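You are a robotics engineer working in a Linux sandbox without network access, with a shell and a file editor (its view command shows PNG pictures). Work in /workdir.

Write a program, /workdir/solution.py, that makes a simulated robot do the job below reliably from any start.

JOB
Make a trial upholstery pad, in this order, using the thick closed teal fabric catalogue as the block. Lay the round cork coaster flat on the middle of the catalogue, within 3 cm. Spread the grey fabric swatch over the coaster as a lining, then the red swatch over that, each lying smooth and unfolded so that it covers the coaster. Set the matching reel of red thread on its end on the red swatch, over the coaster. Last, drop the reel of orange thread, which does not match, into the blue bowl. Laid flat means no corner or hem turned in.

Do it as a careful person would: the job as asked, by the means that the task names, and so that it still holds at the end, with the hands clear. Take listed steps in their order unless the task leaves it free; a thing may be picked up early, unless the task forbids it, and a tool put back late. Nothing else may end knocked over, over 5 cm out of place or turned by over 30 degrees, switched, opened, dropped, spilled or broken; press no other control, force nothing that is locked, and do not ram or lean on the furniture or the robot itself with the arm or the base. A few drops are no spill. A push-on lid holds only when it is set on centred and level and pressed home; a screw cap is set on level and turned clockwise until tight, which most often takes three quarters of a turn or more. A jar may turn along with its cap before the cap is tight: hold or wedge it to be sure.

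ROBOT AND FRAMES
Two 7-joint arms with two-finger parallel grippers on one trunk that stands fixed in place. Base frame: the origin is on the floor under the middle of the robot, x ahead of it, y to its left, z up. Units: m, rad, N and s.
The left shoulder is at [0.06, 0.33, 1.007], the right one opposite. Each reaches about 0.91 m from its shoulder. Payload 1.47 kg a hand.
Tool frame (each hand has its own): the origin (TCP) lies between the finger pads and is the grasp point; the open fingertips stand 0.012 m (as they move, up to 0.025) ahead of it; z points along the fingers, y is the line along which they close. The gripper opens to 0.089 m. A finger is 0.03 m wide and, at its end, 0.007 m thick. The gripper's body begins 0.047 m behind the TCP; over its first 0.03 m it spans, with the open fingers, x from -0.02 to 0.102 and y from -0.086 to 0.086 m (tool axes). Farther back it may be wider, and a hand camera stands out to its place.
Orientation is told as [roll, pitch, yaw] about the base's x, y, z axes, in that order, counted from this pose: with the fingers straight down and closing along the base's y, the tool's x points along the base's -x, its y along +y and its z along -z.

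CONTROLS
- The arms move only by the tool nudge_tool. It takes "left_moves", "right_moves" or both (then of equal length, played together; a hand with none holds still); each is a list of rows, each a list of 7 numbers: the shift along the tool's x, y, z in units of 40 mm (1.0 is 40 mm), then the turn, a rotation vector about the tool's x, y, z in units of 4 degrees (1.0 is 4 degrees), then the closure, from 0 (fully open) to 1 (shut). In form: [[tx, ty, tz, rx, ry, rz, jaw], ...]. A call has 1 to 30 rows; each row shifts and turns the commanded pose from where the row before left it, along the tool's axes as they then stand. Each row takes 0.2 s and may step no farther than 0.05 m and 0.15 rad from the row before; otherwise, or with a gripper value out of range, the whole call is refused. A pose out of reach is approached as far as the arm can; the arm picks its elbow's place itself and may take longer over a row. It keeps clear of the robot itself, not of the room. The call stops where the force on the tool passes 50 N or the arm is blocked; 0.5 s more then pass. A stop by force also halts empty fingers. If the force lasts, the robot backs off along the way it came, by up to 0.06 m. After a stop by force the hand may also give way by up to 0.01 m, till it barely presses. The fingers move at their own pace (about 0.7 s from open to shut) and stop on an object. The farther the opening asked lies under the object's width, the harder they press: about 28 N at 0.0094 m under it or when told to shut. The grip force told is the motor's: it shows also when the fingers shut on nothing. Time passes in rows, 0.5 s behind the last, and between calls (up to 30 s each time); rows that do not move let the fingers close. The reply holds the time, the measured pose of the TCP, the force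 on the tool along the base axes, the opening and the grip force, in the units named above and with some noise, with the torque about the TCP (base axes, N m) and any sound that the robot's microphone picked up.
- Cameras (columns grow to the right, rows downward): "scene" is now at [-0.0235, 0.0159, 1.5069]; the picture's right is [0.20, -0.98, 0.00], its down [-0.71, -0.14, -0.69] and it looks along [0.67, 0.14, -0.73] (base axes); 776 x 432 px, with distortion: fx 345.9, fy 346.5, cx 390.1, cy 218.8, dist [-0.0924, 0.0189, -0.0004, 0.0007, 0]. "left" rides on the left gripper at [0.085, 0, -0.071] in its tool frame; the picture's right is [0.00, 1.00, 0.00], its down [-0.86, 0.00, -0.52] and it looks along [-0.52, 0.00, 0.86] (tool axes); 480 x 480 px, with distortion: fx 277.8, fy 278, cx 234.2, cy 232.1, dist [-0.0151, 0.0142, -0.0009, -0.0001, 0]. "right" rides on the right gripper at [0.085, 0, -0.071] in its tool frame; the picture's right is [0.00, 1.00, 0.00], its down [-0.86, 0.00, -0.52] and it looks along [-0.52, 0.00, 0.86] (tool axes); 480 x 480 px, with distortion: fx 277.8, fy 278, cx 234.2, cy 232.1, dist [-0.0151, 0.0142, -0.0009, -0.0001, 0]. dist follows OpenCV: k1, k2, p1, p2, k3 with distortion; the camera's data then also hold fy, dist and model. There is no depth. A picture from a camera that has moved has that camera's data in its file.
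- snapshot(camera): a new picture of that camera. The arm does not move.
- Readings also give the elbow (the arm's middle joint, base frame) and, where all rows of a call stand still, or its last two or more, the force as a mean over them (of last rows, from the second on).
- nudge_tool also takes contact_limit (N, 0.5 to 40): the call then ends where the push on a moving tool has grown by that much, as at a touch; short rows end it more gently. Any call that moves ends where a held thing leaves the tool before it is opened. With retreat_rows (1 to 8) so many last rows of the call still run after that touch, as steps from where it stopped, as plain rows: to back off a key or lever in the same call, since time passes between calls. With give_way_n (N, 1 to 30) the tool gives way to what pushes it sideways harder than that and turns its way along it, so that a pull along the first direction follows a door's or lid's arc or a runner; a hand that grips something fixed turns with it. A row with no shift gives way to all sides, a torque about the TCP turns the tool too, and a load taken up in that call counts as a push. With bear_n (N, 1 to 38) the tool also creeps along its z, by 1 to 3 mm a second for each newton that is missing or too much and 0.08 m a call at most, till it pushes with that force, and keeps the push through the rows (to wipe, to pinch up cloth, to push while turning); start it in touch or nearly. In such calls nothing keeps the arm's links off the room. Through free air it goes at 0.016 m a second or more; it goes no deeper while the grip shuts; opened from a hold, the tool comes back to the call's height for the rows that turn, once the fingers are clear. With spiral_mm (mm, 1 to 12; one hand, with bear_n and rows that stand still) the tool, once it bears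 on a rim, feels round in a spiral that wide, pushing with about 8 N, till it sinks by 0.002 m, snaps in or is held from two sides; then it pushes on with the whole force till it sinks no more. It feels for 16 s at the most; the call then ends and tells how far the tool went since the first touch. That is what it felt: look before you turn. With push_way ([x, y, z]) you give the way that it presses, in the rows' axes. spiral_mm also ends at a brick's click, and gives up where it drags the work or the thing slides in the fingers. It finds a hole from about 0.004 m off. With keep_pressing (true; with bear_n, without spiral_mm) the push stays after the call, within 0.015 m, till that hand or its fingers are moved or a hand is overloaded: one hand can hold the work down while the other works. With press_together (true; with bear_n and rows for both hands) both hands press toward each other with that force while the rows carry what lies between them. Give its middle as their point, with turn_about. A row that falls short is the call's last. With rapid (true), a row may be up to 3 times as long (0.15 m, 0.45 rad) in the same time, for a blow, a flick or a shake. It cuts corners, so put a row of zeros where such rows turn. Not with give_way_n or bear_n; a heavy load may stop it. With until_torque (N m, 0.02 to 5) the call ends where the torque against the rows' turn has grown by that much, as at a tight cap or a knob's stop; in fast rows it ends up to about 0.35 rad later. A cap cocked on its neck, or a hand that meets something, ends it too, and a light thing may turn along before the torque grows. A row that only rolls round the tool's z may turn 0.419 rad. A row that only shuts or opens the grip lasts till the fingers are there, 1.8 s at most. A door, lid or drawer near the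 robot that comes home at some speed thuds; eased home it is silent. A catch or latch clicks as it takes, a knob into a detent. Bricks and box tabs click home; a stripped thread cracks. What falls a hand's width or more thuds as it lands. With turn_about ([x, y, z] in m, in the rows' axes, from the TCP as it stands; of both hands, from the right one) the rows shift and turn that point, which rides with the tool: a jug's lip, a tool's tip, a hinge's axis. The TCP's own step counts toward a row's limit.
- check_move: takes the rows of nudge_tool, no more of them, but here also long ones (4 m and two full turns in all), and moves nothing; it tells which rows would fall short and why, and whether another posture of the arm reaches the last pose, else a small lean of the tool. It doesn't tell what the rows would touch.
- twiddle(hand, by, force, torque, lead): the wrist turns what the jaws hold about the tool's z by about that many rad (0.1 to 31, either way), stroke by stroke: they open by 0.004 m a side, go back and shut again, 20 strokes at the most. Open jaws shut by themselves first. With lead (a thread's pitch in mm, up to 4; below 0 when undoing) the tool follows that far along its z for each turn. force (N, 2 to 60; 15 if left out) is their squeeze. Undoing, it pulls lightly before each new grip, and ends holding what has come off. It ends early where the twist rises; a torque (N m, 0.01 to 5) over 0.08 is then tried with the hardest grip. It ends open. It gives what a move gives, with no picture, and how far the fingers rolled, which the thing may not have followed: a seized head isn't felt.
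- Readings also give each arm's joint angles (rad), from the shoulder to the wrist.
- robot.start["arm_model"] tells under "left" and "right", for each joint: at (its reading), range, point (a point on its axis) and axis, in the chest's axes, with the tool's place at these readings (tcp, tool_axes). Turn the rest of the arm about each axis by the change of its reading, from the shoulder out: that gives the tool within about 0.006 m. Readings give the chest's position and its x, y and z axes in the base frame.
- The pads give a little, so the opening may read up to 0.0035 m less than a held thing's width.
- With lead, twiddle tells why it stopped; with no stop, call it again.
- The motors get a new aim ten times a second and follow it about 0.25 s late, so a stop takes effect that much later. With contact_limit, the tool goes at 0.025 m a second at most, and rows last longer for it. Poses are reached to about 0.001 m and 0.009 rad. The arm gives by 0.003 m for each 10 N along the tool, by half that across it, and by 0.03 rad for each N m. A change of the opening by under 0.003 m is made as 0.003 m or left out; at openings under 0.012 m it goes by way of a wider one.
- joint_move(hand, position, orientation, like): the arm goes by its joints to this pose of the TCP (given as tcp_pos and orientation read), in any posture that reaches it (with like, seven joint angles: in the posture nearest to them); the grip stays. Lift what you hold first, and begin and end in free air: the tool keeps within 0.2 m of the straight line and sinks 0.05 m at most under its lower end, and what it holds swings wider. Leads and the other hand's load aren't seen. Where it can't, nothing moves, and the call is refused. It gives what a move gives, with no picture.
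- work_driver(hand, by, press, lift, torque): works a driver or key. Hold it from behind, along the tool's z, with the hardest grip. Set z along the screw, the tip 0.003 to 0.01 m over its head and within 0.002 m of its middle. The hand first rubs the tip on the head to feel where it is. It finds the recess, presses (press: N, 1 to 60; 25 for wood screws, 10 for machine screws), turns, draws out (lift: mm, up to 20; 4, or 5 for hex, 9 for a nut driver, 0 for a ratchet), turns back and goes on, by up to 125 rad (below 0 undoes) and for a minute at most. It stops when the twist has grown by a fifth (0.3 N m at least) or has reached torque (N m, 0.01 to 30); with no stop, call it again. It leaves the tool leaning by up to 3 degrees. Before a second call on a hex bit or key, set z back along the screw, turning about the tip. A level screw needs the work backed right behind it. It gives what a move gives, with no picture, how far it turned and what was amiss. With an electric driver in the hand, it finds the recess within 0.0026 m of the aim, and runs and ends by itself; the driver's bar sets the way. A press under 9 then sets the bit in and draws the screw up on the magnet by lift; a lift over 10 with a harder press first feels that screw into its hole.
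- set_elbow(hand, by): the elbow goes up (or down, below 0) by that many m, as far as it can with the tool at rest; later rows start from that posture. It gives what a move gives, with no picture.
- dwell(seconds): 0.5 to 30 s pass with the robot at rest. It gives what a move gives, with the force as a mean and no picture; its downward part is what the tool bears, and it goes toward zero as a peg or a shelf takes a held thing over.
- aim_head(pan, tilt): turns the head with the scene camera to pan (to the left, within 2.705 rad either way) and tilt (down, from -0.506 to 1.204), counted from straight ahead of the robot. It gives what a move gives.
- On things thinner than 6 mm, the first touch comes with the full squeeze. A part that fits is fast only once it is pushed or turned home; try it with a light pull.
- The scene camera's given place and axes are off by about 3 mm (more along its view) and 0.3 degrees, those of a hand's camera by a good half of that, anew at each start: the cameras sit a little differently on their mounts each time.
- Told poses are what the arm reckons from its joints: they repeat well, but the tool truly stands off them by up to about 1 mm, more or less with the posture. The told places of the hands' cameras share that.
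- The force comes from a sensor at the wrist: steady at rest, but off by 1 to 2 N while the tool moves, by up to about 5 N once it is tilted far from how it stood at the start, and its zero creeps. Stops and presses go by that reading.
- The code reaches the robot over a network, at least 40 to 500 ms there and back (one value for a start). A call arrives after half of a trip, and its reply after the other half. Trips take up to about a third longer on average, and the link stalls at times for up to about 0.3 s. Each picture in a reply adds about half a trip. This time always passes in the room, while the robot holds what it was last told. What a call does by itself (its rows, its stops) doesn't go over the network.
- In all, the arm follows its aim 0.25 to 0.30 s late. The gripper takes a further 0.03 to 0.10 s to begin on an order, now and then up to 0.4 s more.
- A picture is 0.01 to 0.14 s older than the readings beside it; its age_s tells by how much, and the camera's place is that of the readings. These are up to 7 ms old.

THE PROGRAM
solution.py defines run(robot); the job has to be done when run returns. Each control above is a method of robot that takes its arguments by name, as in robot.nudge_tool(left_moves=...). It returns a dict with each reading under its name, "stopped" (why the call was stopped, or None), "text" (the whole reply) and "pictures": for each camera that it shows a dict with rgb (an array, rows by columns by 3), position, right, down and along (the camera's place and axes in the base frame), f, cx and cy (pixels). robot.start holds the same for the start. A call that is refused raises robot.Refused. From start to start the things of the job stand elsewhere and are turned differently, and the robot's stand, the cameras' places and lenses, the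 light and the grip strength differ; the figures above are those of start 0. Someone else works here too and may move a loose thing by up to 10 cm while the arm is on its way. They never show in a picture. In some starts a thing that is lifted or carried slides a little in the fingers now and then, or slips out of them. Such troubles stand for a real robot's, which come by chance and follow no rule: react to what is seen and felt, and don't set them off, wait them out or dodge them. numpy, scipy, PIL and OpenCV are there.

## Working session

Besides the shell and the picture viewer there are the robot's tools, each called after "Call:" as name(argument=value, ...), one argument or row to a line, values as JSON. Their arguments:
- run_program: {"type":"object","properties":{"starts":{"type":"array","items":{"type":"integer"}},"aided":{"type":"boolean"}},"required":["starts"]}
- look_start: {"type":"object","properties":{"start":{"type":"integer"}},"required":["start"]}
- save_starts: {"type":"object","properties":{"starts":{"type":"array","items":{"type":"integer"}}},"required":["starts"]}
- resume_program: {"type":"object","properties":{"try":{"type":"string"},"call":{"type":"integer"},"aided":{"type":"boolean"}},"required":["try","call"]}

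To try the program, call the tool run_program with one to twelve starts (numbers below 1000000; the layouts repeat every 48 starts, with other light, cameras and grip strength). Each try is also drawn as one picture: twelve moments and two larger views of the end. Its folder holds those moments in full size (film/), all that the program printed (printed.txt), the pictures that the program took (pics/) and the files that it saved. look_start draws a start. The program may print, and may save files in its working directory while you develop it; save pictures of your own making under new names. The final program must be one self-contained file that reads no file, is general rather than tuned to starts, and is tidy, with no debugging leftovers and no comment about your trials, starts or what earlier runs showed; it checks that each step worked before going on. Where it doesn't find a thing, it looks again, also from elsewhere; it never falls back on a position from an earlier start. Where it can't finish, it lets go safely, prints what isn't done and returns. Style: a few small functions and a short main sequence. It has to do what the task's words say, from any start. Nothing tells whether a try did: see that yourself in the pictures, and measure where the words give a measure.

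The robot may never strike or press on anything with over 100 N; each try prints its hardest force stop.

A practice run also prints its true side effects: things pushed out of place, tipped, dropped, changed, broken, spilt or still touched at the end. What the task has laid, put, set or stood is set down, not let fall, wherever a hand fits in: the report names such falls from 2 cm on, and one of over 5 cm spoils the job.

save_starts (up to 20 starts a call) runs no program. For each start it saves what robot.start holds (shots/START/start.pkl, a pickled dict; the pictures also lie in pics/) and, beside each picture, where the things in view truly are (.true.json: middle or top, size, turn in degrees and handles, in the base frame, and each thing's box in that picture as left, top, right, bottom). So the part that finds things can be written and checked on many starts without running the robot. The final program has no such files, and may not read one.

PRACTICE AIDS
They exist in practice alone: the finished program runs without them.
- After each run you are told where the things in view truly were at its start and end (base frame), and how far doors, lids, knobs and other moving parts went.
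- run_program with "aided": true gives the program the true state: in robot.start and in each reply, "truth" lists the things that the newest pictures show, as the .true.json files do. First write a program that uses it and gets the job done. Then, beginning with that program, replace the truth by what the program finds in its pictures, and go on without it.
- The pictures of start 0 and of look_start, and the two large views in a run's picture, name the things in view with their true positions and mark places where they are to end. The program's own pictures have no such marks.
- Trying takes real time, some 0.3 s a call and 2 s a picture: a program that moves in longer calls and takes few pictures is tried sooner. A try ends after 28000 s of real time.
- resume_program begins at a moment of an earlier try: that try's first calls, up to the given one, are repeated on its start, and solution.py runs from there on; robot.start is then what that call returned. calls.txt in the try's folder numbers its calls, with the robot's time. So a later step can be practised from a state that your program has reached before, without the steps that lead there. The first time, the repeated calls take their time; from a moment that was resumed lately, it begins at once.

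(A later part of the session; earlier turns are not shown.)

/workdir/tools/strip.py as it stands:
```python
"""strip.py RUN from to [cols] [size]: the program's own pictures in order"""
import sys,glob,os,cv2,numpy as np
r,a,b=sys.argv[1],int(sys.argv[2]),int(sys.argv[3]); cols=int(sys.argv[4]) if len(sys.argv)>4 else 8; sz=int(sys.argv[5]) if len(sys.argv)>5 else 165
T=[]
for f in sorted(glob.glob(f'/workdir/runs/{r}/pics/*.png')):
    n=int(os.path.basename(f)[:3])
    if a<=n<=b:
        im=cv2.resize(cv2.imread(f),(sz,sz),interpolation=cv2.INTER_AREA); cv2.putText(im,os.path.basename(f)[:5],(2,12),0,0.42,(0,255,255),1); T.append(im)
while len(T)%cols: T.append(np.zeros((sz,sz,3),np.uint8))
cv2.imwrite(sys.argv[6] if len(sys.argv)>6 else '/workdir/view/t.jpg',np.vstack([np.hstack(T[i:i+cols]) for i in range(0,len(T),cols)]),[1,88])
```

View /workdir/view/t.jpg

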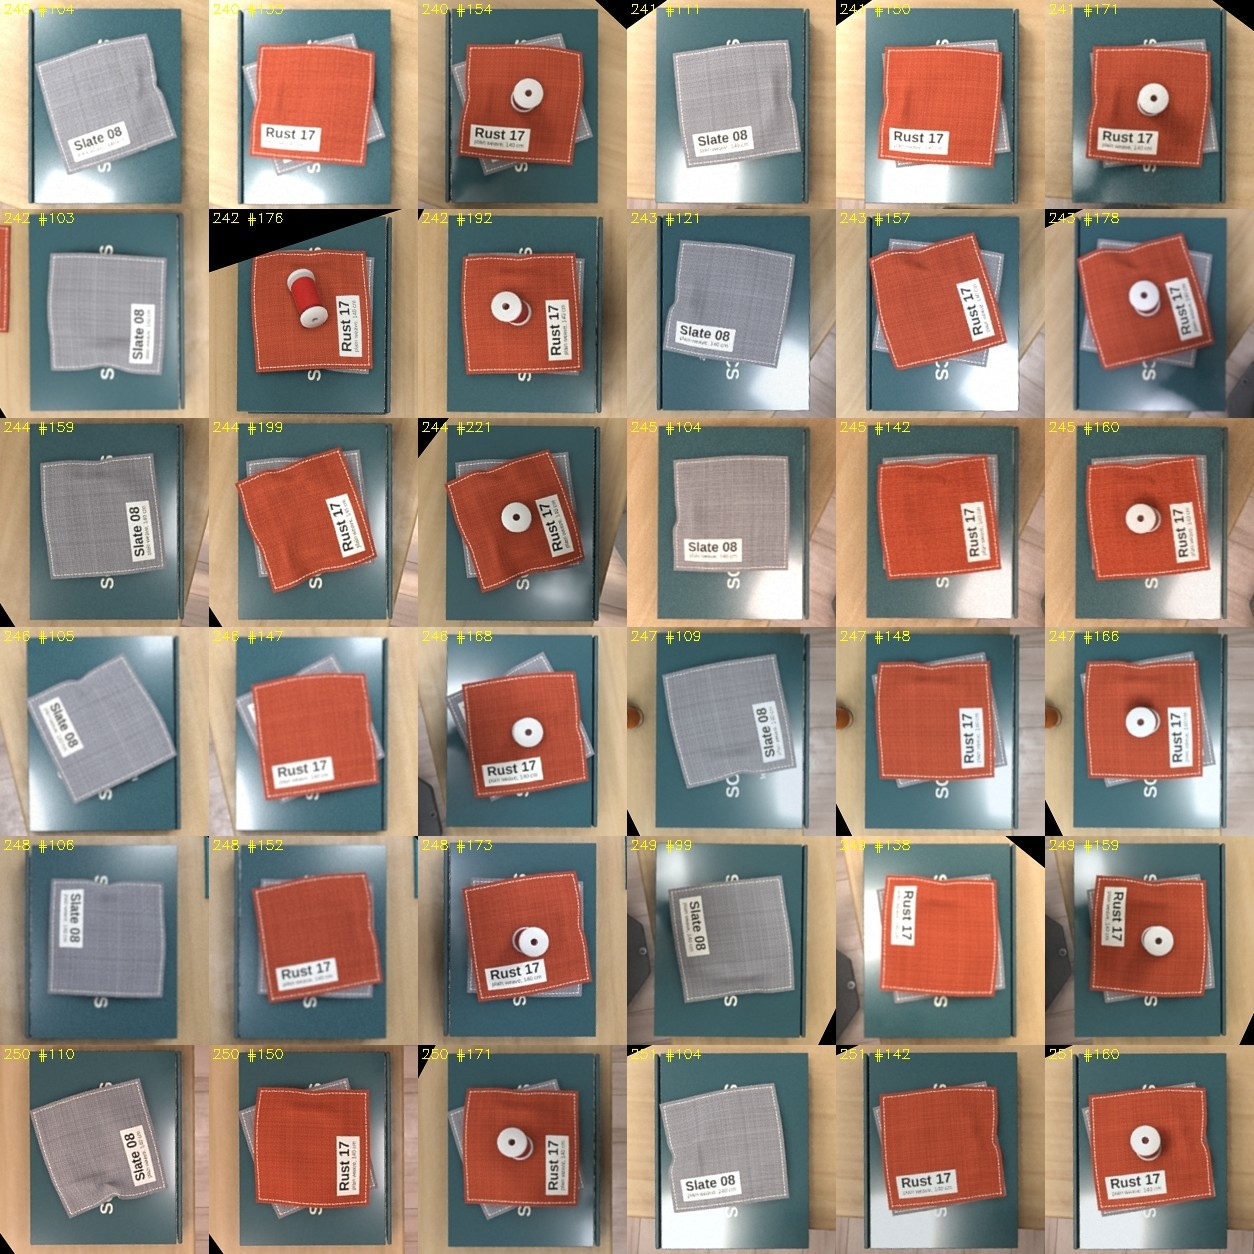

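```bash
cd /workdir; ls runs/075_start244/film runs/075_start244/pics | grep png | tr '\n' ' '; python3 - <<'E'
import cv2,glob,numpy as np
fs=sorted(glob.glob('runs/075_start244/pics/*_[lr]*.png'))
sel=[f for f in fs if 160<=int(f.split('/')[-1][:3])<=222]
ims=[]
for f in sel:
    im=cv2.resize(cv2.imread(f),(320,320),interpolation=cv2.INTER_AREA); cv2.putText(im,f.split('/')[-1][:5],(3,14),0,.5,(0,255,255),1); ims.append(im)
ims=ims[:16]
while len(ims)%4: ims.append(np.zeros_like(ims[0]))
cv2.imwrite('view/u244.jpg',np.vstack([np.hstack(ims[i:i+4]) for i in range(0,len(ims),4)]),[1,88])
E
python3 tools/strip.py 075_start242 155 193 4 280
```

```text
00_0s.png 01_21s.png 02_41s.png 03_69s.png 04_94s.png 05_120s.png 06_144s.png 07_179s.png 08_224s.png 09_278s.png 10_327s.png 11_403s.png 000_left.png 000_right.png 000_scene.png 005_scene.png 010_left.png 012_left.png 015_left.png 018_left.png 020_left.png 025_left.png 031_left.png 034_left.png 045_left.png 057_left.png 060_left.png 069_right.png 071_right.png 079_right.png 085_right.png 089_right.png 094_right.png 105_right.png 108_right.png 110_right.png 112_right.png 122_right.png 127_right.png 134_right.png 136_right.png 154_right.png 156_right.png 159_right.png 163_right.png 178_right.png 182_right.png 186_right.png 195_right.png 197_right.png 199_right.png 202_right.png 209_right.png 221_left.png 228_right.png 230_right.png 237_right.png 243_right.png 
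```

View /workdir/view/u244.jpg

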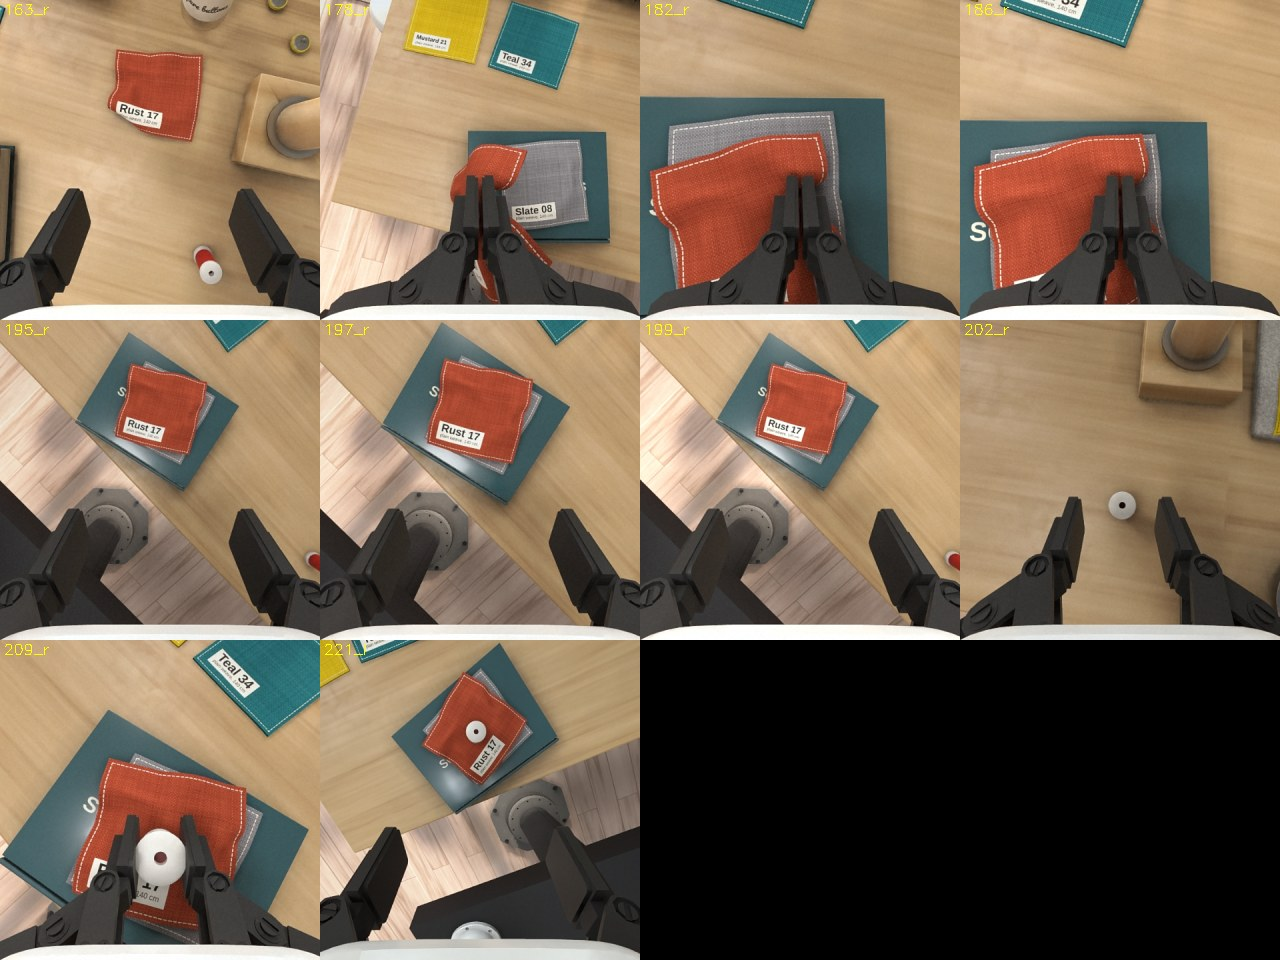

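View /workdir/view/t.jpg

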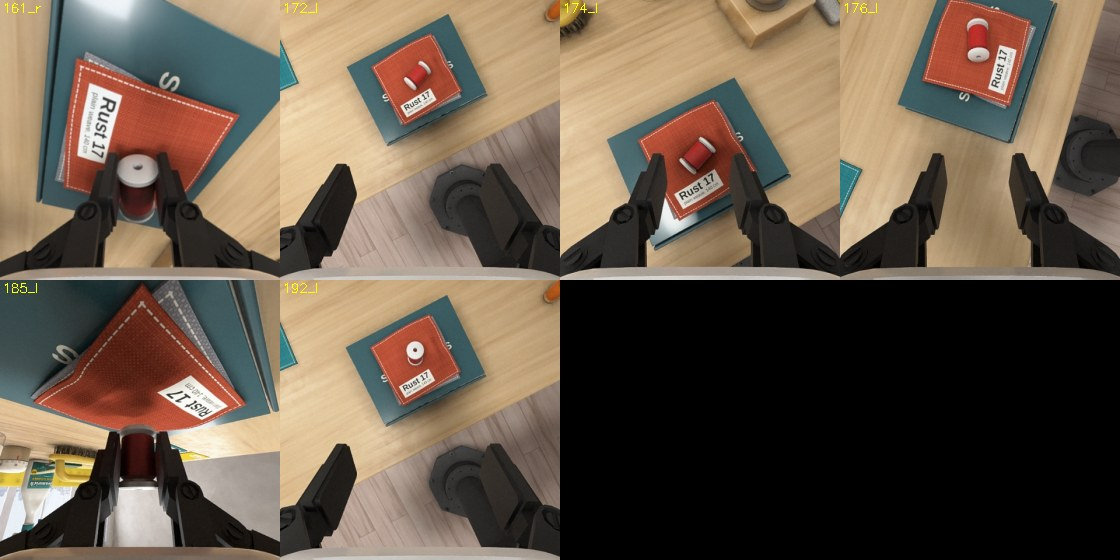

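```bash
cd /workdir; python3 tools/strip.py 075_start244 108 160 4 300; sed -n 95,140p runs/075_start244/calls.txt | tr '\n' ';'
```

```text
95 180.1 s nudge_tool;96 182.1 s nudge_tool;97 182.3 s snapshot;98 190.0 s nudge_tool;99 192.3 s nudge_tool;100 196.1 s nudge_tool;101 196.3 s snapshot;102 197.7 s nudge_tool;103 199.0 s nudge_tool;104 200.6 s nudge_tool;105 202.7 s nudge_tool;106 204.6 s nudge_tool;107 204.8 s snapshot;108 206.5 s nudge_tool;109 206.8 s snapshot;110 210.0 s nudge_tool;111 212.4 s nudge_tool;112 214.3 s nudge_tool;113 221.9 s nudge_tool;114 224.2 s nudge_tool;115 227.7 s nudge_tool;116 233.6 s nudge_tool;117 236.0 s nudge_tool;118 237.1 s nudge_tool;119 238.4 s nudge_tool;120 239.5 s nudge_tool;121 241.8 s nudge_tool;122 243.5 s nudge_tool;123 246.4 s nudge_tool;124 246.6 s snapshot;125 248.5 s nudge_tool;126 248.7 s snapshot;127 250.3 s nudge_tool;128 250.5 s snapshot;129 252.7 s nudge_tool;130 254.9 s joint_move;131 257.0 s nudge_tool;132 257.2 s snapshot;133 259.9 s nudge_tool;134 264.1 s nudge_tool;135 266.0 s nudge_tool;136 267.0 s nudge_tool;137 268.9 s nudge_tool;138 269.8 s nudge_tool;139 271.8 s nudge_tool;140 272.7 s nudge_tool;
```

View /workdir/view/t.jpg

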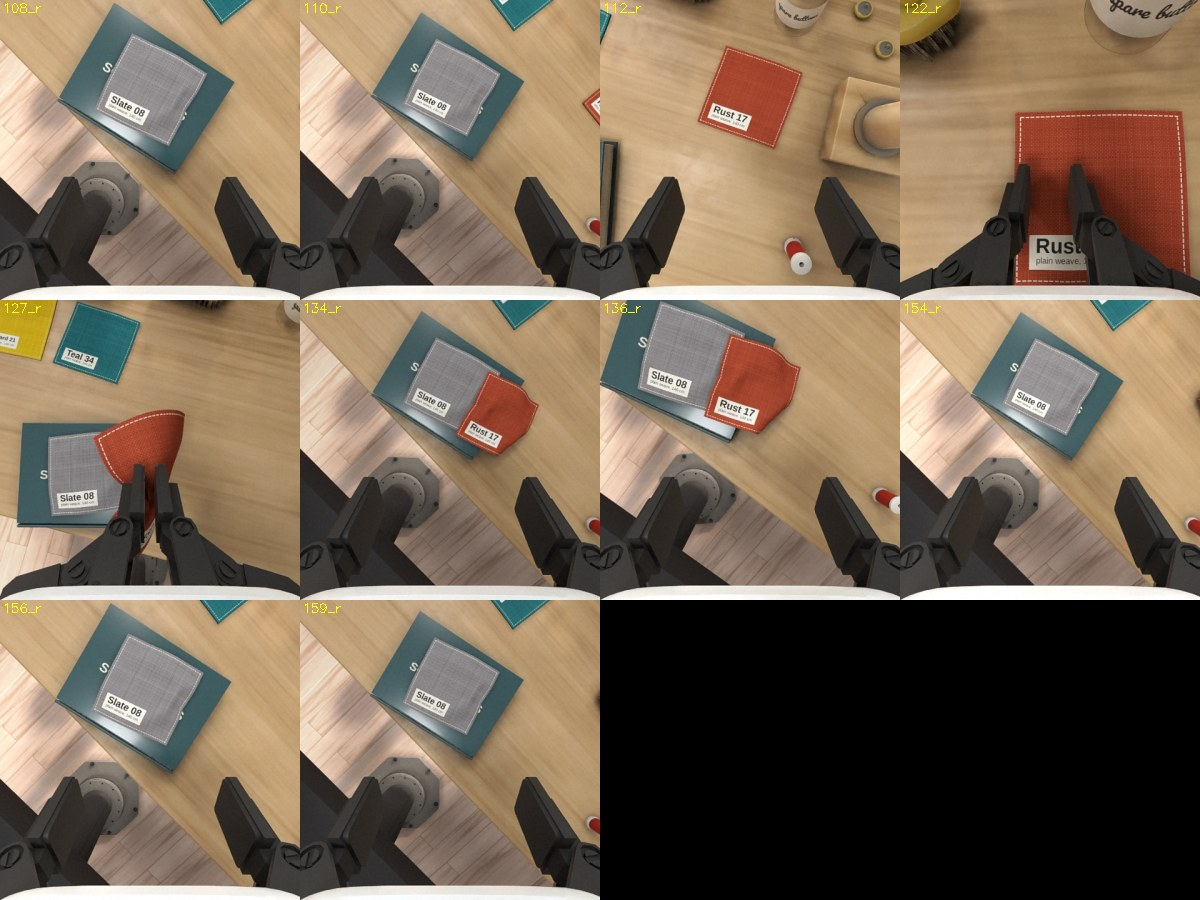

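Call:
run_program(
  starts=[252,253,254,255,256,257,258,259,260,261,262,263],
)

```text
start 252: the program ran to its end; ended at 279 s after 148 calls; force stops 0; side effects: none; picture: runs/076_start252/film.png
truly, at the start (base frame, m): coaster middle [0.621, 0.377, 0.753], turned 51.0 degrees; fabric catalogue middle [0.599, -0.044, 0.764], turned 3.0 degrees; fabric swatch middle [0.846, 0.039, 0.751], its own corners [[0.779, 0.103, 0.751], [0.783, -0.026, 0.751], [0.912, -0.024, 0.751], [0.908, 0.105, 0.751]], 100% lying open; coaster top [0.621, 0.377, 0.756], turned 51.0 degrees; fabric swatch middle [0.846, -0.121, 0.751], its own corners [[0.784, -0.053, 0.752], [0.778, -0.182, 0.751], [0.907, -0.189, 0.751], [0.913, -0.06, 0.751]], 100% lying open; thread spool middle [0.754, -0.273, 0.771], turned 8.0 degrees; thread spool middle [0.546, -0.295, 0.771], turned -83.0 degrees; slop bowl middle [0.575, -0.595, 0.793], turned -74.0 degrees; fabric catalogue cover middle [0.599, -0.04, 0.776], turned to -0.0 degrees (shut 0.0, open 178.0)
truly, at the end (base frame, m): fabric catalogue middle [0.599, -0.044, 0.764], turned 3.0 degrees; fabric swatch middle [0.606, -0.049, 0.783], its own corners [[0.533, 0.006, 0.779], [0.552, -0.122, 0.779], [0.679, -0.103, 0.779], [0.657, 0.025, 0.779]], 100% lying open; coaster top [0.603, -0.047, 0.784], turned 71.0 degrees; fabric swatch middle [0.605, -0.048, 0.785], its own corners [[0.53, 0.004, 0.781], [0.557, -0.123, 0.781], [0.677, -0.101, 0.781], [0.656, 0.026, 0.78]], 100% lying open; thread spool middle [0.6, -0.045, 0.808], turned 31.0 degrees; thread spool middle [0.574, -0.594, 0.777], turned -114.0 degrees; slop bowl middle [0.575, -0.595, 0.793], turned -74.0 degrees
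truly, parts that move: fabric catalogue cover turns from 0 (shut) to 178 (open) degrees: -0 at the start, -0 to -0 on the way, -0 at the end; sewing drawer slides from 0 (shut) to 320 (open) mm: 0 at the start, 0 to 0 on the way, 0 at the end; sticky lint roll turns from 0 (shut) to 360 (open) degrees: -0 at the start, -0 to -0 on the way, -0 at the end; dial turns from 0 (shut) to 355 (open) degrees: 0 at the start, 0 to 0 on the way, 0 at the end; linen drawer slides from 0 (shut) to 320 (open) mm: 0 at the start, 0 to 0 on the way, 0 at the end

start 253: the program ran to its end; ended at 308 s after 154 calls; force stops 0; side effects: none; picture: runs/076_start253/film.png
truly, at the start (base frame, m): coaster middle [0.548, 0.523, 0.753], turned -77.0 degrees; fabric catalogue middle [0.472, 0.097, 0.764], turned 179.0 degrees; fabric swatch middle [0.746, 0.139, 0.751], its own corners [[0.679, 0.203, 0.751], [0.683, 0.074, 0.751], [0.812, 0.076, 0.751], [0.808, 0.205, 0.751]], 100% lying open; coaster top [0.548, 0.523, 0.756], turned -77.0 degrees; fabric swatch middle [0.746, -0.021, 0.751], its own corners [[0.684, 0.047, 0.752], [0.678, -0.082, 0.751], [0.807, -0.089, 0.751], [0.813, 0.04, 0.751]], 100% lying open; thread spool middle [0.642, -0.082, 0.771], turned -131.0 degrees; thread spool middle [0.499, -0.077, 0.771], turned 67.0 degrees; slop bowl middle [0.525, -0.514, 0.793], turned 54.0 degrees; fabric catalogue cover middle [0.472, 0.094, 0.776], turned to -0.0 degrees (shut 0.0, open 178.0)
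truly, at the end (base frame, m): fabric catalogue middle [0.472, 0.097, 0.764], turned 179.0 degrees; fabric swatch middle [0.474, 0.095, 0.783], its own corners [[0.401, 0.151, 0.779], [0.419, 0.023, 0.779], [0.543, 0.037, 0.779], [0.529, 0.166, 0.779]], 100% lying open; coaster top [0.472, 0.097, 0.784], turned -56.0 degrees; fabric swatch middle [0.476, 0.1, 0.785], its own corners [[0.409, 0.161, 0.781], [0.417, 0.032, 0.781], [0.545, 0.04, 0.781], [0.532, 0.169, 0.78]], 100% lying open; thread spool middle [0.472, 0.097, 0.808], turned -79.0 degrees; thread spool middle [0.522, -0.526, 0.77], turned 48.0 degrees; slop bowl middle [0.525, -0.514, 0.793], turned 54.0 degrees
truly, parts that move: fabric catalogue cover turns from 0 (shut) to 178 (open) degrees: -0 at the start, -0 to -0 on the way, -0 at the end; sewing drawer slides from 0 (shut) to 320 (open) mm: 0 at the start, 0 to 0 on the way, 0 at the end; sticky lint roll turns from 0 (shut) to 360 (open) degrees: -0 at the start, -0 to -0 on the way, -0 at the end; dial turns from 0 (shut) to 355 (open) degrees: 0 at the start, 0 to 0 on the way, 0 at the end; linen drawer slides from 0 (shut) to 320 (open) mm: 0 at the start, 0 to 0 on the way, 0 at the end; iron heat dial turns from 0 (shut) to 270 (open) degrees: 0 at the start, 0 to 0 on the way, 0 at the end

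start 254: the program ran to its end; ended at 298 s after 162 calls; force stops 0; side effects: none; picture: runs/076_start254/film.png
truly, at the start (base frame, m): coaster middle [0.489, 0.301, 0.753], turned 132.0 degrees; fabric catalogue middle [0.497, 0.068, 0.764], turned 135.0 degrees; fabric swatch middle [0.746, 0.139, 0.751], its own corners [[0.679, 0.203, 0.751], [0.683, 0.074, 0.751], [0.812, 0.076, 0.751], [0.808, 0.205, 0.751]], 100% lying open; coaster top [0.489, 0.301, 0.756], turned 132.0 degrees; fabric swatch middle [0.746, -0.021, 0.751], its own corners [[0.684, 0.047, 0.752], [0.678, -0.082, 0.751], [0.807, -0.089, 0.751], [0.813, 0.04, 0.751]], 100% lying open; thread spool middle [0.451, -0.125, 0.771], turned 176.0 degrees; thread spool middle [0.441, -0.271, 0.771], turned -30.0 degrees; slop bowl middle [0.516, -0.535, 0.793], turned 156.0 degrees; fabric catalogue cover middle [0.495, 0.065, 0.776], turned to -0.0 degrees (shut 0.0, open 178.0); spare sofa leg middle [0.75, -0.21, 0.879], turned -86.0 degrees
truly, at the end (base frame, m): fabric catalogue middle [0.497, 0.068, 0.764], turned 135.0 degrees; fabric swatch middle [0.505, 0.062, 0.783], its own corners [[0.502, 0.153, 0.779], [0.415, 0.057, 0.779], [0.51, -0.029, 0.779], [0.593, 0.071, 0.779]], 100% lying open; coaster top [0.499, 0.062, 0.784], turned 151.0 degrees; fabric swatch middle [0.504, 0.063, 0.785], its own corners [[0.416, 0.039, 0.779], [0.53, -0.021, 0.78], [0.591, 0.082, 0.779], [0.481, 0.149, 0.779]], 100% lying open; thread spool middle [0.498, 0.063, 0.808], turned -169.0 degrees; thread spool middle [0.516, -0.534, 0.777], turned -87.0 degrees; slop bowl middle [0.516, -0.535, 0.793], turned 156.0 degrees
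truly, parts that move: fabric catalogue cover turns from 0 (shut) to 178 (open) degrees: -0 at the start, -0 to -0 on the way, -0 at the end; sewing drawer slides from 0 (shut) to 320 (open) mm: 0 at the start, 0 to 0 on the way, 0 at the end; sticky lint roll turns from 0 (shut) to 360 (open) degrees: -0 at the start, -0 to -0 on the way, -0 at the end; dial turns from 0 (shut) to 355 (open) degrees: 0 at the start, 0 to 0 on the way, 0 at the end; linen drawer slides from 0 (shut) to 320 (open) mm: 0 at the start, 0 to 0 on the way, 0 at the end; iron heat dial turns from 0 (shut) to 270 (open) degrees: 0 at the start, 0 to 0 on the way, 0 at the end

start 255: the program ran to its end; ended at 271 s after 145 calls; force stops 0; side effects: none; picture: runs/076_start255/film.png
truly, at the start (base frame, m): coaster middle [0.28, 0.565, 0.753], turned 134.0 degrees; fabric catalogue middle [0.471, 0.449, 0.764], turned -31.0 degrees; fabric swatch middle [0.535, 0.662, 0.751], its own corners [[0.442, 0.659, 0.751], [0.537, 0.571, 0.751], [0.626, 0.663, 0.751], [0.532, 0.752, 0.751]], 100% lying open; coaster top [0.28, 0.565, 0.756], turned 134.0 degrees; fabric swatch middle [0.648, 0.548, 0.751], its own corners [[0.556, 0.553, 0.752], [0.643, 0.457, 0.751], [0.74, 0.544, 0.751], [0.652, 0.639, 0.751]], 100% lying open; thread spool middle [0.377, 0.337, 0.771], turned 26.0 degrees; thread spool middle [0.578, 0.246, 0.771], turned -45.0 degrees; slop bowl middle [0.807, 0.107, 0.793], turned 171.0 degrees; fabric swatch middle [0.309, 0.888, 0.751], its own corners [[0.216, 0.884, 0.751], [0.312, 0.797, 0.751], [0.4, 0.891, 0.751], [0.304, 0.978, 0.751]], 100% lying open
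truly, at the end (base frame, m): fabric catalogue middle [0.471, 0.449, 0.764], turned -31.0 degrees; fabric swatch middle [0.475, 0.443, 0.783], its own corners [[0.388, 0.414, 0.779], [0.505, 0.358, 0.779], [0.562, 0.471, 0.779], [0.446, 0.528, 0.779]], 100% lying open; coaster top [0.473, 0.449, 0.784], turned 143.0 degrees; fabric swatch middle [0.478, 0.446, 0.785], its own corners [[0.389, 0.422, 0.781], [0.503, 0.36, 0.781], [0.566, 0.468, 0.78], [0.454, 0.533, 0.78]], 100% lying open; thread spool middle [0.476, 0.445, 0.808], turned -21.0 degrees; thread spool middle [0.8, 0.127, 0.77], turned -27.0 degrees; slop bowl middle [0.807, 0.107, 0.793], turned 171.0 degrees
truly, parts that move: fabric catalogue cover turns from 0 (shut) to 178 (open) degrees: -0 at the start, -0 to -0 on the way, -0 at the end; sewing drawer slides from 0 (shut) to 320 (open) mm: 0 at the start, 0 to 0 on the way, 0 at the end; sticky lint roll turns from 0 (shut) to 360 (open) degrees: -0 at the start, -0 to -0 on the way, -0 at the end; dial turns from 0 (shut) to 355 (open) degrees: 0 at the start, 0 to 0 on the way, 0 at the end; linen drawer slides from 0 (shut) to 320 (open) mm: 0 at the start, 0 to 0 on the way, 0 at the end; iron heat dial turns from 0 (shut) to 270 (open) degrees: 0 at the start, 0 to 0 on the way, 0 at the end

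start 256: the program ran to its end; ended at 320 s after 171 calls; force stops 0; side effects: none; picture: runs/076_start256/film.png
truly, at the start (base frame, m): coaster middle [0.583, 0.29, 0.753], turned -127.0 degrees; fabric catalogue middle [0.519, -0.074, 0.764], turned -75.0 degrees; fabric swatch middle [0.796, 0.039, 0.751], its own corners [[0.729, 0.103, 0.751], [0.733, -0.026, 0.751], [0.862, -0.024, 0.751], [0.858, 0.105, 0.751]], 100% lying open; coaster top [0.583, 0.29, 0.756], turned -127.0 degrees; fabric swatch middle [0.796, -0.121, 0.751], its own corners [[0.734, -0.053, 0.752], [0.728, -0.182, 0.751], [0.857, -0.189, 0.751], [0.863, -0.06, 0.751]], 100% lying open; thread spool middle [0.599, -0.262, 0.771], turned -164.0 degrees; thread spool middle [0.482, -0.29, 0.771], turned -104.0 degrees; slop bowl middle [0.56, -0.465, 0.793], turned -39.0 degrees; fabric catalogue cover middle [0.522, -0.074, 0.776], turned to -0.0 degrees (shut 0.0, open 178.0); spare sofa leg middle [0.8, -0.31, 0.879], turned -86.0 degrees
truly, at the end (base frame, m): fabric catalogue middle [0.519, -0.075, 0.764], turned -75.0 degrees; fabric swatch middle [0.516, -0.073, 0.783], its own corners [[0.571, -0.001, 0.779], [0.443, -0.02, 0.779], [0.463, -0.147, 0.779], [0.59, -0.123, 0.779]], 100% lying open; coaster top [0.52, -0.075, 0.784], turned -104.0 degrees; fabric swatch middle [0.522, -0.069, 0.786], its own corners [[0.444, -0.024, 0.781], [0.479, -0.148, 0.781], [0.602, -0.112, 0.779], [0.561, 0.01, 0.779]], 100% lying open; thread spool middle [0.518, -0.072, 0.808], turned -70.0 degrees; thread spool middle [0.56, -0.464, 0.777], turned -127.0 degrees; slop bowl middle [0.56, -0.465, 0.793], turned -39.0 degrees
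truly, parts that move: fabric catalogue cover turns from 0 (shut) to 178 (open) degrees: -0 at the start, -0 to -0 on the way, -0 at the end; sewing drawer slides from 0 (shut) to 320 (open) mm: 0 at the start, 0 to 0 on the way, 0 at the end; sticky lint roll turns from 0 (shut) to 360 (open) degrees: -0 at the start, -0 to -0 on the way, -0 at the end; dial turns from 0 (shut) to 355 (open) degrees: 0 at the start, 0 to 0 on the way, 0 at the end; linen drawer slides from 0 (shut) to 320 (open) mm: 0 at the start, 0 to 0 on the way, 0 at the end

start 257: the program ran to its end; ended at 321 s after 161 calls; force stops 0; side effects: none; picture: runs/076_start257/film.png
truly, at the start (base frame, m): coaster middle [0.631, 0.46, 0.753], turned -89.0 degrees; fabric catalogue middle [0.582, 0.279, 0.764], turned -3.0 degrees; fabric swatch middle [0.796, 0.139, 0.751], its own corners [[0.729, 0.203, 0.751], [0.733, 0.074, 0.751], [0.862, 0.076, 0.751], [0.858, 0.205, 0.751]], 100% lying open; coaster top [0.631, 0.46, 0.756], turned -89.0 degrees; fabric swatch middle [0.796, -0.021, 0.751], its own corners [[0.734, 0.048, 0.752], [0.728, -0.082, 0.751], [0.857, -0.089, 0.751], [0.863, 0.041, 0.751]], 100% lying open; thread spool middle [0.592, -0.128, 0.771], turned 96.0 degrees; thread spool middle [0.472, 0.014, 0.771], turned 7.0 degrees; slop bowl middle [0.602, -0.279, 0.793], turned -146.0 degrees; fabric catalogue cover middle [0.582, 0.282, 0.776], turned to -0.0 degrees (shut 0.0, open 178.0)
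truly, at the end (base frame, m): fabric catalogue middle [0.582, 0.279, 0.764], turned -3.0 degrees; fabric swatch middle [0.581, 0.284, 0.783], its own corners [[0.508, 0.339, 0.779], [0.53, 0.211, 0.779], [0.65, 0.227, 0.779], [0.636, 0.355, 0.779]], 100% lying open; coaster top [0.582, 0.28, 0.784], turned -61.0 degrees; fabric swatch middle [0.582, 0.283, 0.785], its own corners [[0.515, 0.345, 0.781], [0.522, 0.216, 0.78], [0.649, 0.223, 0.78], [0.639, 0.352, 0.78]], 100% lying open; thread spool middle [0.583, 0.28, 0.808], turned 153.0 degrees; thread spool middle [0.6, -0.28, 0.777], turned -4.0 degrees; slop bowl middle [0.602, -0.279, 0.793], turned -145.0 degrees
truly, parts that move: fabric catalogue cover turns from 0 (shut) to 178 (open) degrees: -0 at the start, -0 to -0 on the way, -0 at the end; sewing drawer slides from 0 (shut) to 320 (open) mm: 0 at the start, 0 to 0 on the way, 0 at the end; sticky lint roll turns from 0 (shut) to 360 (open) degrees: -0 at the start, -0 to -0 on the way, -0 at the end; dial turns from 0 (shut) to 355 (open) degrees: 0 at the start, 0 to 0 on the way, 0 at the end

start 258: the program ran to its end; ended at 307 s after 170 calls; force stops 0; side effects: none; picture: runs/076_start258/film.png
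truly, at the start (base frame, m): coaster middle [0.56, 0.315, 0.753], turned -57.0 degrees; fabric catalogue middle [0.587, -0.09, 0.764], turned 13.0 degrees; fabric swatch middle [0.796, 0.039, 0.751], its own corners [[0.729, 0.103, 0.751], [0.733, -0.026, 0.751], [0.862, -0.024, 0.751], [0.858, 0.105, 0.751]], 100% lying open; coaster top [0.56, 0.315, 0.756], turned -57.0 degrees; fabric swatch middle [0.796, -0.121, 0.751], its own corners [[0.734, -0.053, 0.752], [0.728, -0.182, 0.751], [0.857, -0.189, 0.751], [0.863, -0.06, 0.751]], 100% lying open; thread spool middle [0.693, -0.319, 0.771], turned -123.0 degrees; thread spool middle [0.612, -0.234, 0.771], turned -36.0 degrees; slop bowl middle [0.553, -0.359, 0.793], turned -11.0 degrees; fabric catalogue cover middle [0.587, -0.086, 0.776], turned to -0.0 degrees (shut 0.0, open 178.0)
truly, at the end (base frame, m): fabric catalogue middle [0.587, -0.09, 0.764], turned 13.0 degrees; fabric swatch middle [0.595, -0.094, 0.783], its own corners [[0.617, -0.006, 0.779], [0.507, -0.074, 0.779], [0.575, -0.183, 0.779], [0.682, -0.111, 0.779]], 100% lying open; coaster top [0.588, -0.091, 0.784], turned -29.0 degrees; fabric swatch middle [0.587, -0.094, 0.785], its own corners [[0.506, -0.052, 0.779], [0.547, -0.174, 0.779], [0.665, -0.138, 0.779], [0.629, -0.015, 0.78]], 100% lying open; thread spool middle [0.587, -0.087, 0.808], turned -28.0 degrees; thread spool middle [0.554, -0.357, 0.777], turned 4.0 degrees; slop bowl middle [0.553, -0.359, 0.793], turned -11.0 degrees
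truly, parts that move: fabric catalogue cover turns from 0 (shut) to 178 (open) degrees: -0 at the start, -0 to -0 on the way, -0 at the end; sewing drawer slides from 0 (shut) to 320 (open) mm: 0 at the start, 0 to 0 on the way, 0 at the end; sticky lint roll turns from 0 (shut) to 360 (open) degrees: -0 at the start, -0 to -0 on the way, -0 at the end; dial turns from 0 (shut) to 355 (open) degrees: 0 at the start, 0 to 0 on the way, 0 at the end

start 259: the program ran to its end; ended at 294 s after 151 calls; force stops 0; side effects: none; picture: runs/076_start259/film.png
truly, at the start (base frame, m): coaster middle [0.541, 0.187, 0.753], turned -146.0 degrees; fabric catalogue middle [0.621, -0.177, 0.764], turned 16.0 degrees; fabric swatch middle [0.846, 0.039, 0.751], its own corners [[0.779, 0.103, 0.751], [0.783, -0.026, 0.751], [0.912, -0.024, 0.751], [0.908, 0.105, 0.751]], 100% lying open; coaster top [0.541, 0.187, 0.756], turned -146.0 degrees; fabric swatch middle [0.846, -0.121, 0.751], its own corners [[0.784, -0.053, 0.752], [0.778, -0.182, 0.751], [0.907, -0.189, 0.751], [0.913, -0.06, 0.751]], 100% lying open; thread spool middle [0.518, -0.411, 0.771], turned -176.0 degrees; thread spool middle [0.673, -0.493, 0.771], turned 96.0 degrees; slop bowl middle [0.615, -0.636, 0.793], turned 82.0 degrees; fabric catalogue cover middle [0.62, -0.173, 0.776], turned to -0.0 degrees (shut 0.0, open 178.0)
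truly, at the end (base frame, m): fabric catalogue middle [0.621, -0.177, 0.764], turned 16.0 degrees; fabric swatch middle [0.624, -0.18, 0.783], its own corners [[0.67, -0.102, 0.779], [0.546, -0.136, 0.779], [0.581, -0.26, 0.779], [0.704, -0.22, 0.779]], 100% lying open; coaster top [0.623, -0.179, 0.784], turned -130.0 degrees; fabric swatch middle [0.621, -0.18, 0.786], its own corners [[0.534, -0.149, 0.779], [0.592, -0.265, 0.78], [0.703, -0.212, 0.78], [0.651, -0.096, 0.779]], 100% lying open; thread spool middle [0.623, -0.179, 0.808], turned -154.0 degrees; thread spool middle [0.617, -0.631, 0.777], turned 97.0 degrees; slop bowl middle [0.615, -0.636, 0.793], turned 82.0 degrees
truly, parts that move: fabric catalogue cover turns from 0 (shut) to 178 (open) degrees: -0 at the start, -0 to -0 on the way, -0 at the end; sewing drawer slides from 0 (shut) to 320 (open) mm: 0 at the start, 0 to 0 on the way, 0 at the end; sticky lint roll turns from 0 (shut) to 360 (open) degrees: -0 at the start, -0 to -0 on the way, -0 at the end; dial turns from 0 (shut) to 355 (open) degrees: 0 at the start, 0 to 0 on the way, 0 at the end; linen drawer slides from 0 (shut) to 320 (open) mm: 0 at the start, 0 to 0 on the way, 0 at the end; iron heat dial turns from 0 (shut) to 270 (open) degrees: 0 at the start, 0 to 0 on the way, 0 at the end

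start 260: the program ran to its end; ended at 351 s after 179 calls; force stops 0; side effects: none; picture: runs/076_start260/film.png
truly, at the start (base frame, m): coaster middle [0.648, 0.324, 0.753], turned 96.0 degrees; fabric catalogue middle [0.536, 0.103, 0.764], turned 91.0 degrees; fabric swatch middle [0.796, 0.089, 0.751], its own corners [[0.729, 0.153, 0.751], [0.733, 0.024, 0.751], [0.862, 0.026, 0.751], [0.858, 0.155, 0.751]], 100% lying open; coaster top [0.648, 0.324, 0.756], turned 96.0 degrees; fabric swatch middle [0.796, -0.071, 0.751], its own corners [[0.734, -0.003, 0.752], [0.728, -0.132, 0.751], [0.857, -0.139, 0.751], [0.863, -0.01, 0.751]], 100% lying open; thread spool middle [0.541, -0.263, 0.771], turned -71.0 degrees; thread spool middle [0.7, -0.251, 0.771], turned -23.0 degrees; slop bowl middle [0.523, -0.559, 0.793], turned -40.0 degrees; fabric catalogue cover middle [0.532, 0.103, 0.776], turned to -0.0 degrees (shut 0.0, open 178.0); spare sofa leg middle [0.8, -0.26, 0.879], turned -86.0 degrees
truly, at the end (base frame, m): fabric catalogue middle [0.536, 0.103, 0.764], turned 91.0 degrees; fabric swatch middle [0.535, 0.109, 0.783], its own corners [[0.462, 0.165, 0.779], [0.482, 0.037, 0.779], [0.605, 0.052, 0.779], [0.59, 0.181, 0.779]], 100% lying open; coaster top [0.538, 0.105, 0.784], turned 120.0 degrees; fabric swatch middle [0.537, 0.104, 0.785], its own corners [[0.465, 0.159, 0.781], [0.484, 0.031, 0.781], [0.61, 0.05, 0.78], [0.587, 0.177, 0.781]], 100% lying open; thread spool middle [0.536, 0.104, 0.808], turned -27.0 degrees; thread spool middle [0.526, -0.576, 0.77], turned 64.0 degrees; slop bowl middle [0.523, -0.559, 0.793], turned -40.0 degrees
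truly, parts that move: fabric catalogue cover turns from 0 (shut) to 178 (open) degrees: -0 at the start, -0 to -0 on the way, -0 at the end; sewing drawer slides from 0 (shut) to 320 (open) mm: 0 at the start, 0 to 0 on the way, 0 at the end; sticky lint roll turns from 0 (shut) to 360 (open) degrees: -0 at the start, -0 to -0 on the way, -0 at the end; dial turns from 0 (shut) to 355 (open) degrees: 0 at the start, 0 to 0 on the way, 0 at the end; linen drawer slides from 0 (shut) to 320 (open) mm: 0 at the start, 0 to 0 on the way, 0 at the end; iron heat dial turns from 0 (shut) to 270 (open) degrees: 0 at the start, 0 to 0 on the way, 0 at the end

start 261: the program ran to its end; ended at 272 s after 148 calls; force stops 0; side effects: none; picture: runs/076_start261/film.png
truly, at the start (base frame, m): coaster middle [0.563, 0.353, 0.753], turned 30.0 degrees; fabric catalogue middle [0.532, -0.018, 0.764], turned 63.0 degrees; fabric swatch middle [0.796, 0.089, 0.751], its own corners [[0.729, 0.153, 0.751], [0.733, 0.024, 0.751], [0.862, 0.026, 0.751], [0.858, 0.155, 0.751]], 100% lying open; coaster top [0.563, 0.353, 0.756], turned 30.0 degrees; fabric swatch middle [0.796, -0.071, 0.751], its own corners [[0.734, -0.003, 0.752], [0.728, -0.132, 0.751], [0.857, -0.139, 0.751], [0.863, -0.01, 0.751]], 100% lying open; thread spool middle [0.48, -0.23, 0.771], turned -48.0 degrees; thread spool middle [0.696, -0.206, 0.771], turned 35.0 degrees; slop bowl middle [0.616, -0.333, 0.793], turned -178.0 degrees; fabric catalogue cover middle [0.529, -0.016, 0.776], turned to -0.0 degrees (shut 0.0, open 178.0)
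truly, at the end (base frame, m): fabric catalogue middle [0.532, -0.018, 0.764], turned 63.0 degrees; fabric swatch middle [0.54, -0.024, 0.783], its own corners [[0.5, 0.059, 0.779], [0.459, -0.063, 0.779], [0.576, -0.107, 0.779], [0.621, 0.014, 0.779]], 100% lying open; coaster top [0.535, -0.021, 0.784], turned 52.0 degrees; fabric swatch middle [0.534, -0.02, 0.785], its own corners [[0.454, -0.065, 0.781], [0.578, -0.097, 0.781], [0.614, 0.022, 0.78], [0.49, 0.059, 0.779]], 100% lying open; thread spool middle [0.535, -0.021, 0.808], turned -27.0 degrees; thread spool middle [0.616, -0.334, 0.777], turned 79.0 degrees; slop bowl middle [0.616, -0.333, 0.793], turned -178.0 degrees
truly, parts that move: fabric catalogue cover turns from 0 (shut) to 178 (open) degrees: -0 at the start, -0 to -0 on the way, -0 at the end; sewing drawer slides from 0 (shut) to 320 (open) mm: 0 at the start, 0 to 0 on the way, 0 at the end; sticky lint roll turns from 0 (shut) to 360 (open) degrees: -0 at the start, -0 to -0 on the way, -0 at the end; dial turns from 0 (shut) to 355 (open) degrees: 0 at the start, 0 to 0 on the way, 0 at the end

start 262: the program ran to its end; ended at 346 s after 157 calls; force stops 0; side effects: none; picture: runs/076_start262/film.png
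truly, at the start (base frame, m): coaster middle [0.474, 0.394, 0.753], turned 37.0 degrees; fabric catalogue middle [0.501, 0.151, 0.764], turned 89.0 degrees; fabric swatch middle [0.746, 0.139, 0.751], its own corners [[0.679, 0.203, 0.751], [0.683, 0.074, 0.751], [0.812, 0.076, 0.751], [0.808, 0.205, 0.751]], 100% lying open; coaster top [0.474, 0.394, 0.756], turned 37.0 degrees; fabric swatch middle [0.746, -0.021, 0.751], its own corners [[0.684, 0.047, 0.752], [0.678, -0.082, 0.751], [0.807, -0.089, 0.751], [0.813, 0.04, 0.751]], 100% lying open; thread spool middle [0.643, -0.175, 0.771], turned -97.0 degrees; thread spool middle [0.447, -0.105, 0.771], turned 73.0 degrees; slop bowl middle [0.508, -0.493, 0.793], turned -26.0 degrees; fabric catalogue cover middle [0.497, 0.151, 0.776], turned to -0.0 degrees (shut 0.0, open 178.0)
truly, at the end (base frame, m): fabric catalogue middle [0.501, 0.151, 0.764], turned 89.0 degrees; fabric swatch middle [0.505, 0.148, 0.783], its own corners [[0.438, 0.212, 0.779], [0.443, 0.082, 0.779], [0.569, 0.085, 0.779], [0.567, 0.214, 0.779]], 100% lying open; coaster top [0.506, 0.152, 0.784], turned 71.0 degrees; fabric swatch middle [0.513, 0.15, 0.785], its own corners [[0.433, 0.195, 0.78], [0.471, 0.072, 0.78], [0.589, 0.103, 0.779], [0.556, 0.228, 0.78]], 100% lying open; thread spool middle [0.508, 0.152, 0.808], turned -50.0 degrees; thread spool middle [0.508, -0.493, 0.777], turned 26.0 degrees; slop bowl middle [0.508, -0.493, 0.793], turned -26.0 degrees
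truly, parts that move: fabric catalogue cover turns from 0 (shut) to 178 (open) degrees: -0 at the start, -0 to -0 on the way, -0 at the end; sewing drawer slides from 0 (shut) to 320 (open) mm: 0 at the start, 0 to 0 on the way, 0 at the end; sticky lint roll turns from 0 (shut) to 360 (open) degrees: -0 at the start, -0 to -0 on the way, -0 at the end; dial turns from 0 (shut) to 355 (open) degrees: 0 at the start, 0 to 0 on the way, 0 at the end; linen drawer slides from 0 (shut) to 320 (open) mm: 0 at the start, 0 to 0 on the way, 0 at the end; iron heat dial turns from 0 (shut) to 270 (open) degrees: 0 at the start, 0 to 0 on the way, 0 at the end

start 263: the program ran to its end; ended at 286 s after 161 calls; force stops 0; side effects: none; picture: runs/076_start263/film.png
truly, at the start (base frame, m): coaster middle [0.56, 0.466, 0.753], turned -94.0 degrees; fabric catalogue middle [0.556, 0.046, 0.764], turned -124.0 degrees; fabric swatch middle [0.796, 0.089, 0.751], its own corners [[0.729, 0.153, 0.751], [0.733, 0.024, 0.751], [0.862, 0.026, 0.751], [0.858, 0.155, 0.751]], 100% lying open; coaster top [0.56, 0.466, 0.756], turned -94.0 degrees; fabric swatch middle [0.796, -0.071, 0.751], its own corners [[0.734, -0.003, 0.752], [0.728, -0.132, 0.751], [0.857, -0.139, 0.751], [0.863, -0.01, 0.751]], 100% lying open; thread spool middle [0.688, -0.27, 0.771], turned 18.0 degrees; thread spool middle [0.7, -0.137, 0.771], turned -11.0 degrees; slop bowl middle [0.525, -0.366, 0.793], turned -39.0 degrees; fabric catalogue cover middle [0.559, 0.044, 0.776], turned to -0.0 degrees (shut 0.0, open 178.0)
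truly, at the end (base frame, m): fabric catalogue middle [0.556, 0.046, 0.764], turned -124.0 degrees; fabric swatch middle [0.56, 0.046, 0.783], its own corners [[0.541, 0.136, 0.779], [0.472, 0.027, 0.779], [0.581, -0.042, 0.779], [0.646, 0.07, 0.779]], 100% lying open; coaster top [0.557, 0.041, 0.784], turned -65.0 degrees; fabric swatch middle [0.554, 0.04, 0.785], its own corners [[0.463, 0.034, 0.78], [0.561, -0.05, 0.779], [0.645, 0.048, 0.78], [0.544, 0.129, 0.781]], 100% lying open; thread spool middle [0.558, 0.041, 0.808], turned 64.0 degrees; thread spool middle [0.524, -0.368, 0.777], turned -11.0 degrees; slop bowl middle [0.525, -0.366, 0.793], turned -39.0 degrees
truly, parts that move: fabric catalogue cover turns from 0 (shut) to 178 (open) degrees: -0 at the start, -0 to -0 on the way, -0 at the end; sewing drawer slides from 0 (shut) to 320 (open) mm: 0 at the start, 0 to 0 on the way, 0 at the end; sticky lint roll turns from 0 (shut) to 360 (open) degrees: -0 at the start, -0 to -0 on the way, -0 at the end; dial turns from 0 (shut) to 355 (open) degrees: 0 at the start, 0 to 0 on the way, 0 at the end; linen drawer slides from 0 (shut) to 320 (open) mm: 0 at the start, 0 to 0 on the way, 0 at the end
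```

```bash
cd /workdir; python3 tools/pads.py 076; cat runs/076_*/printed.txt | head
```

```text
(no output)
```

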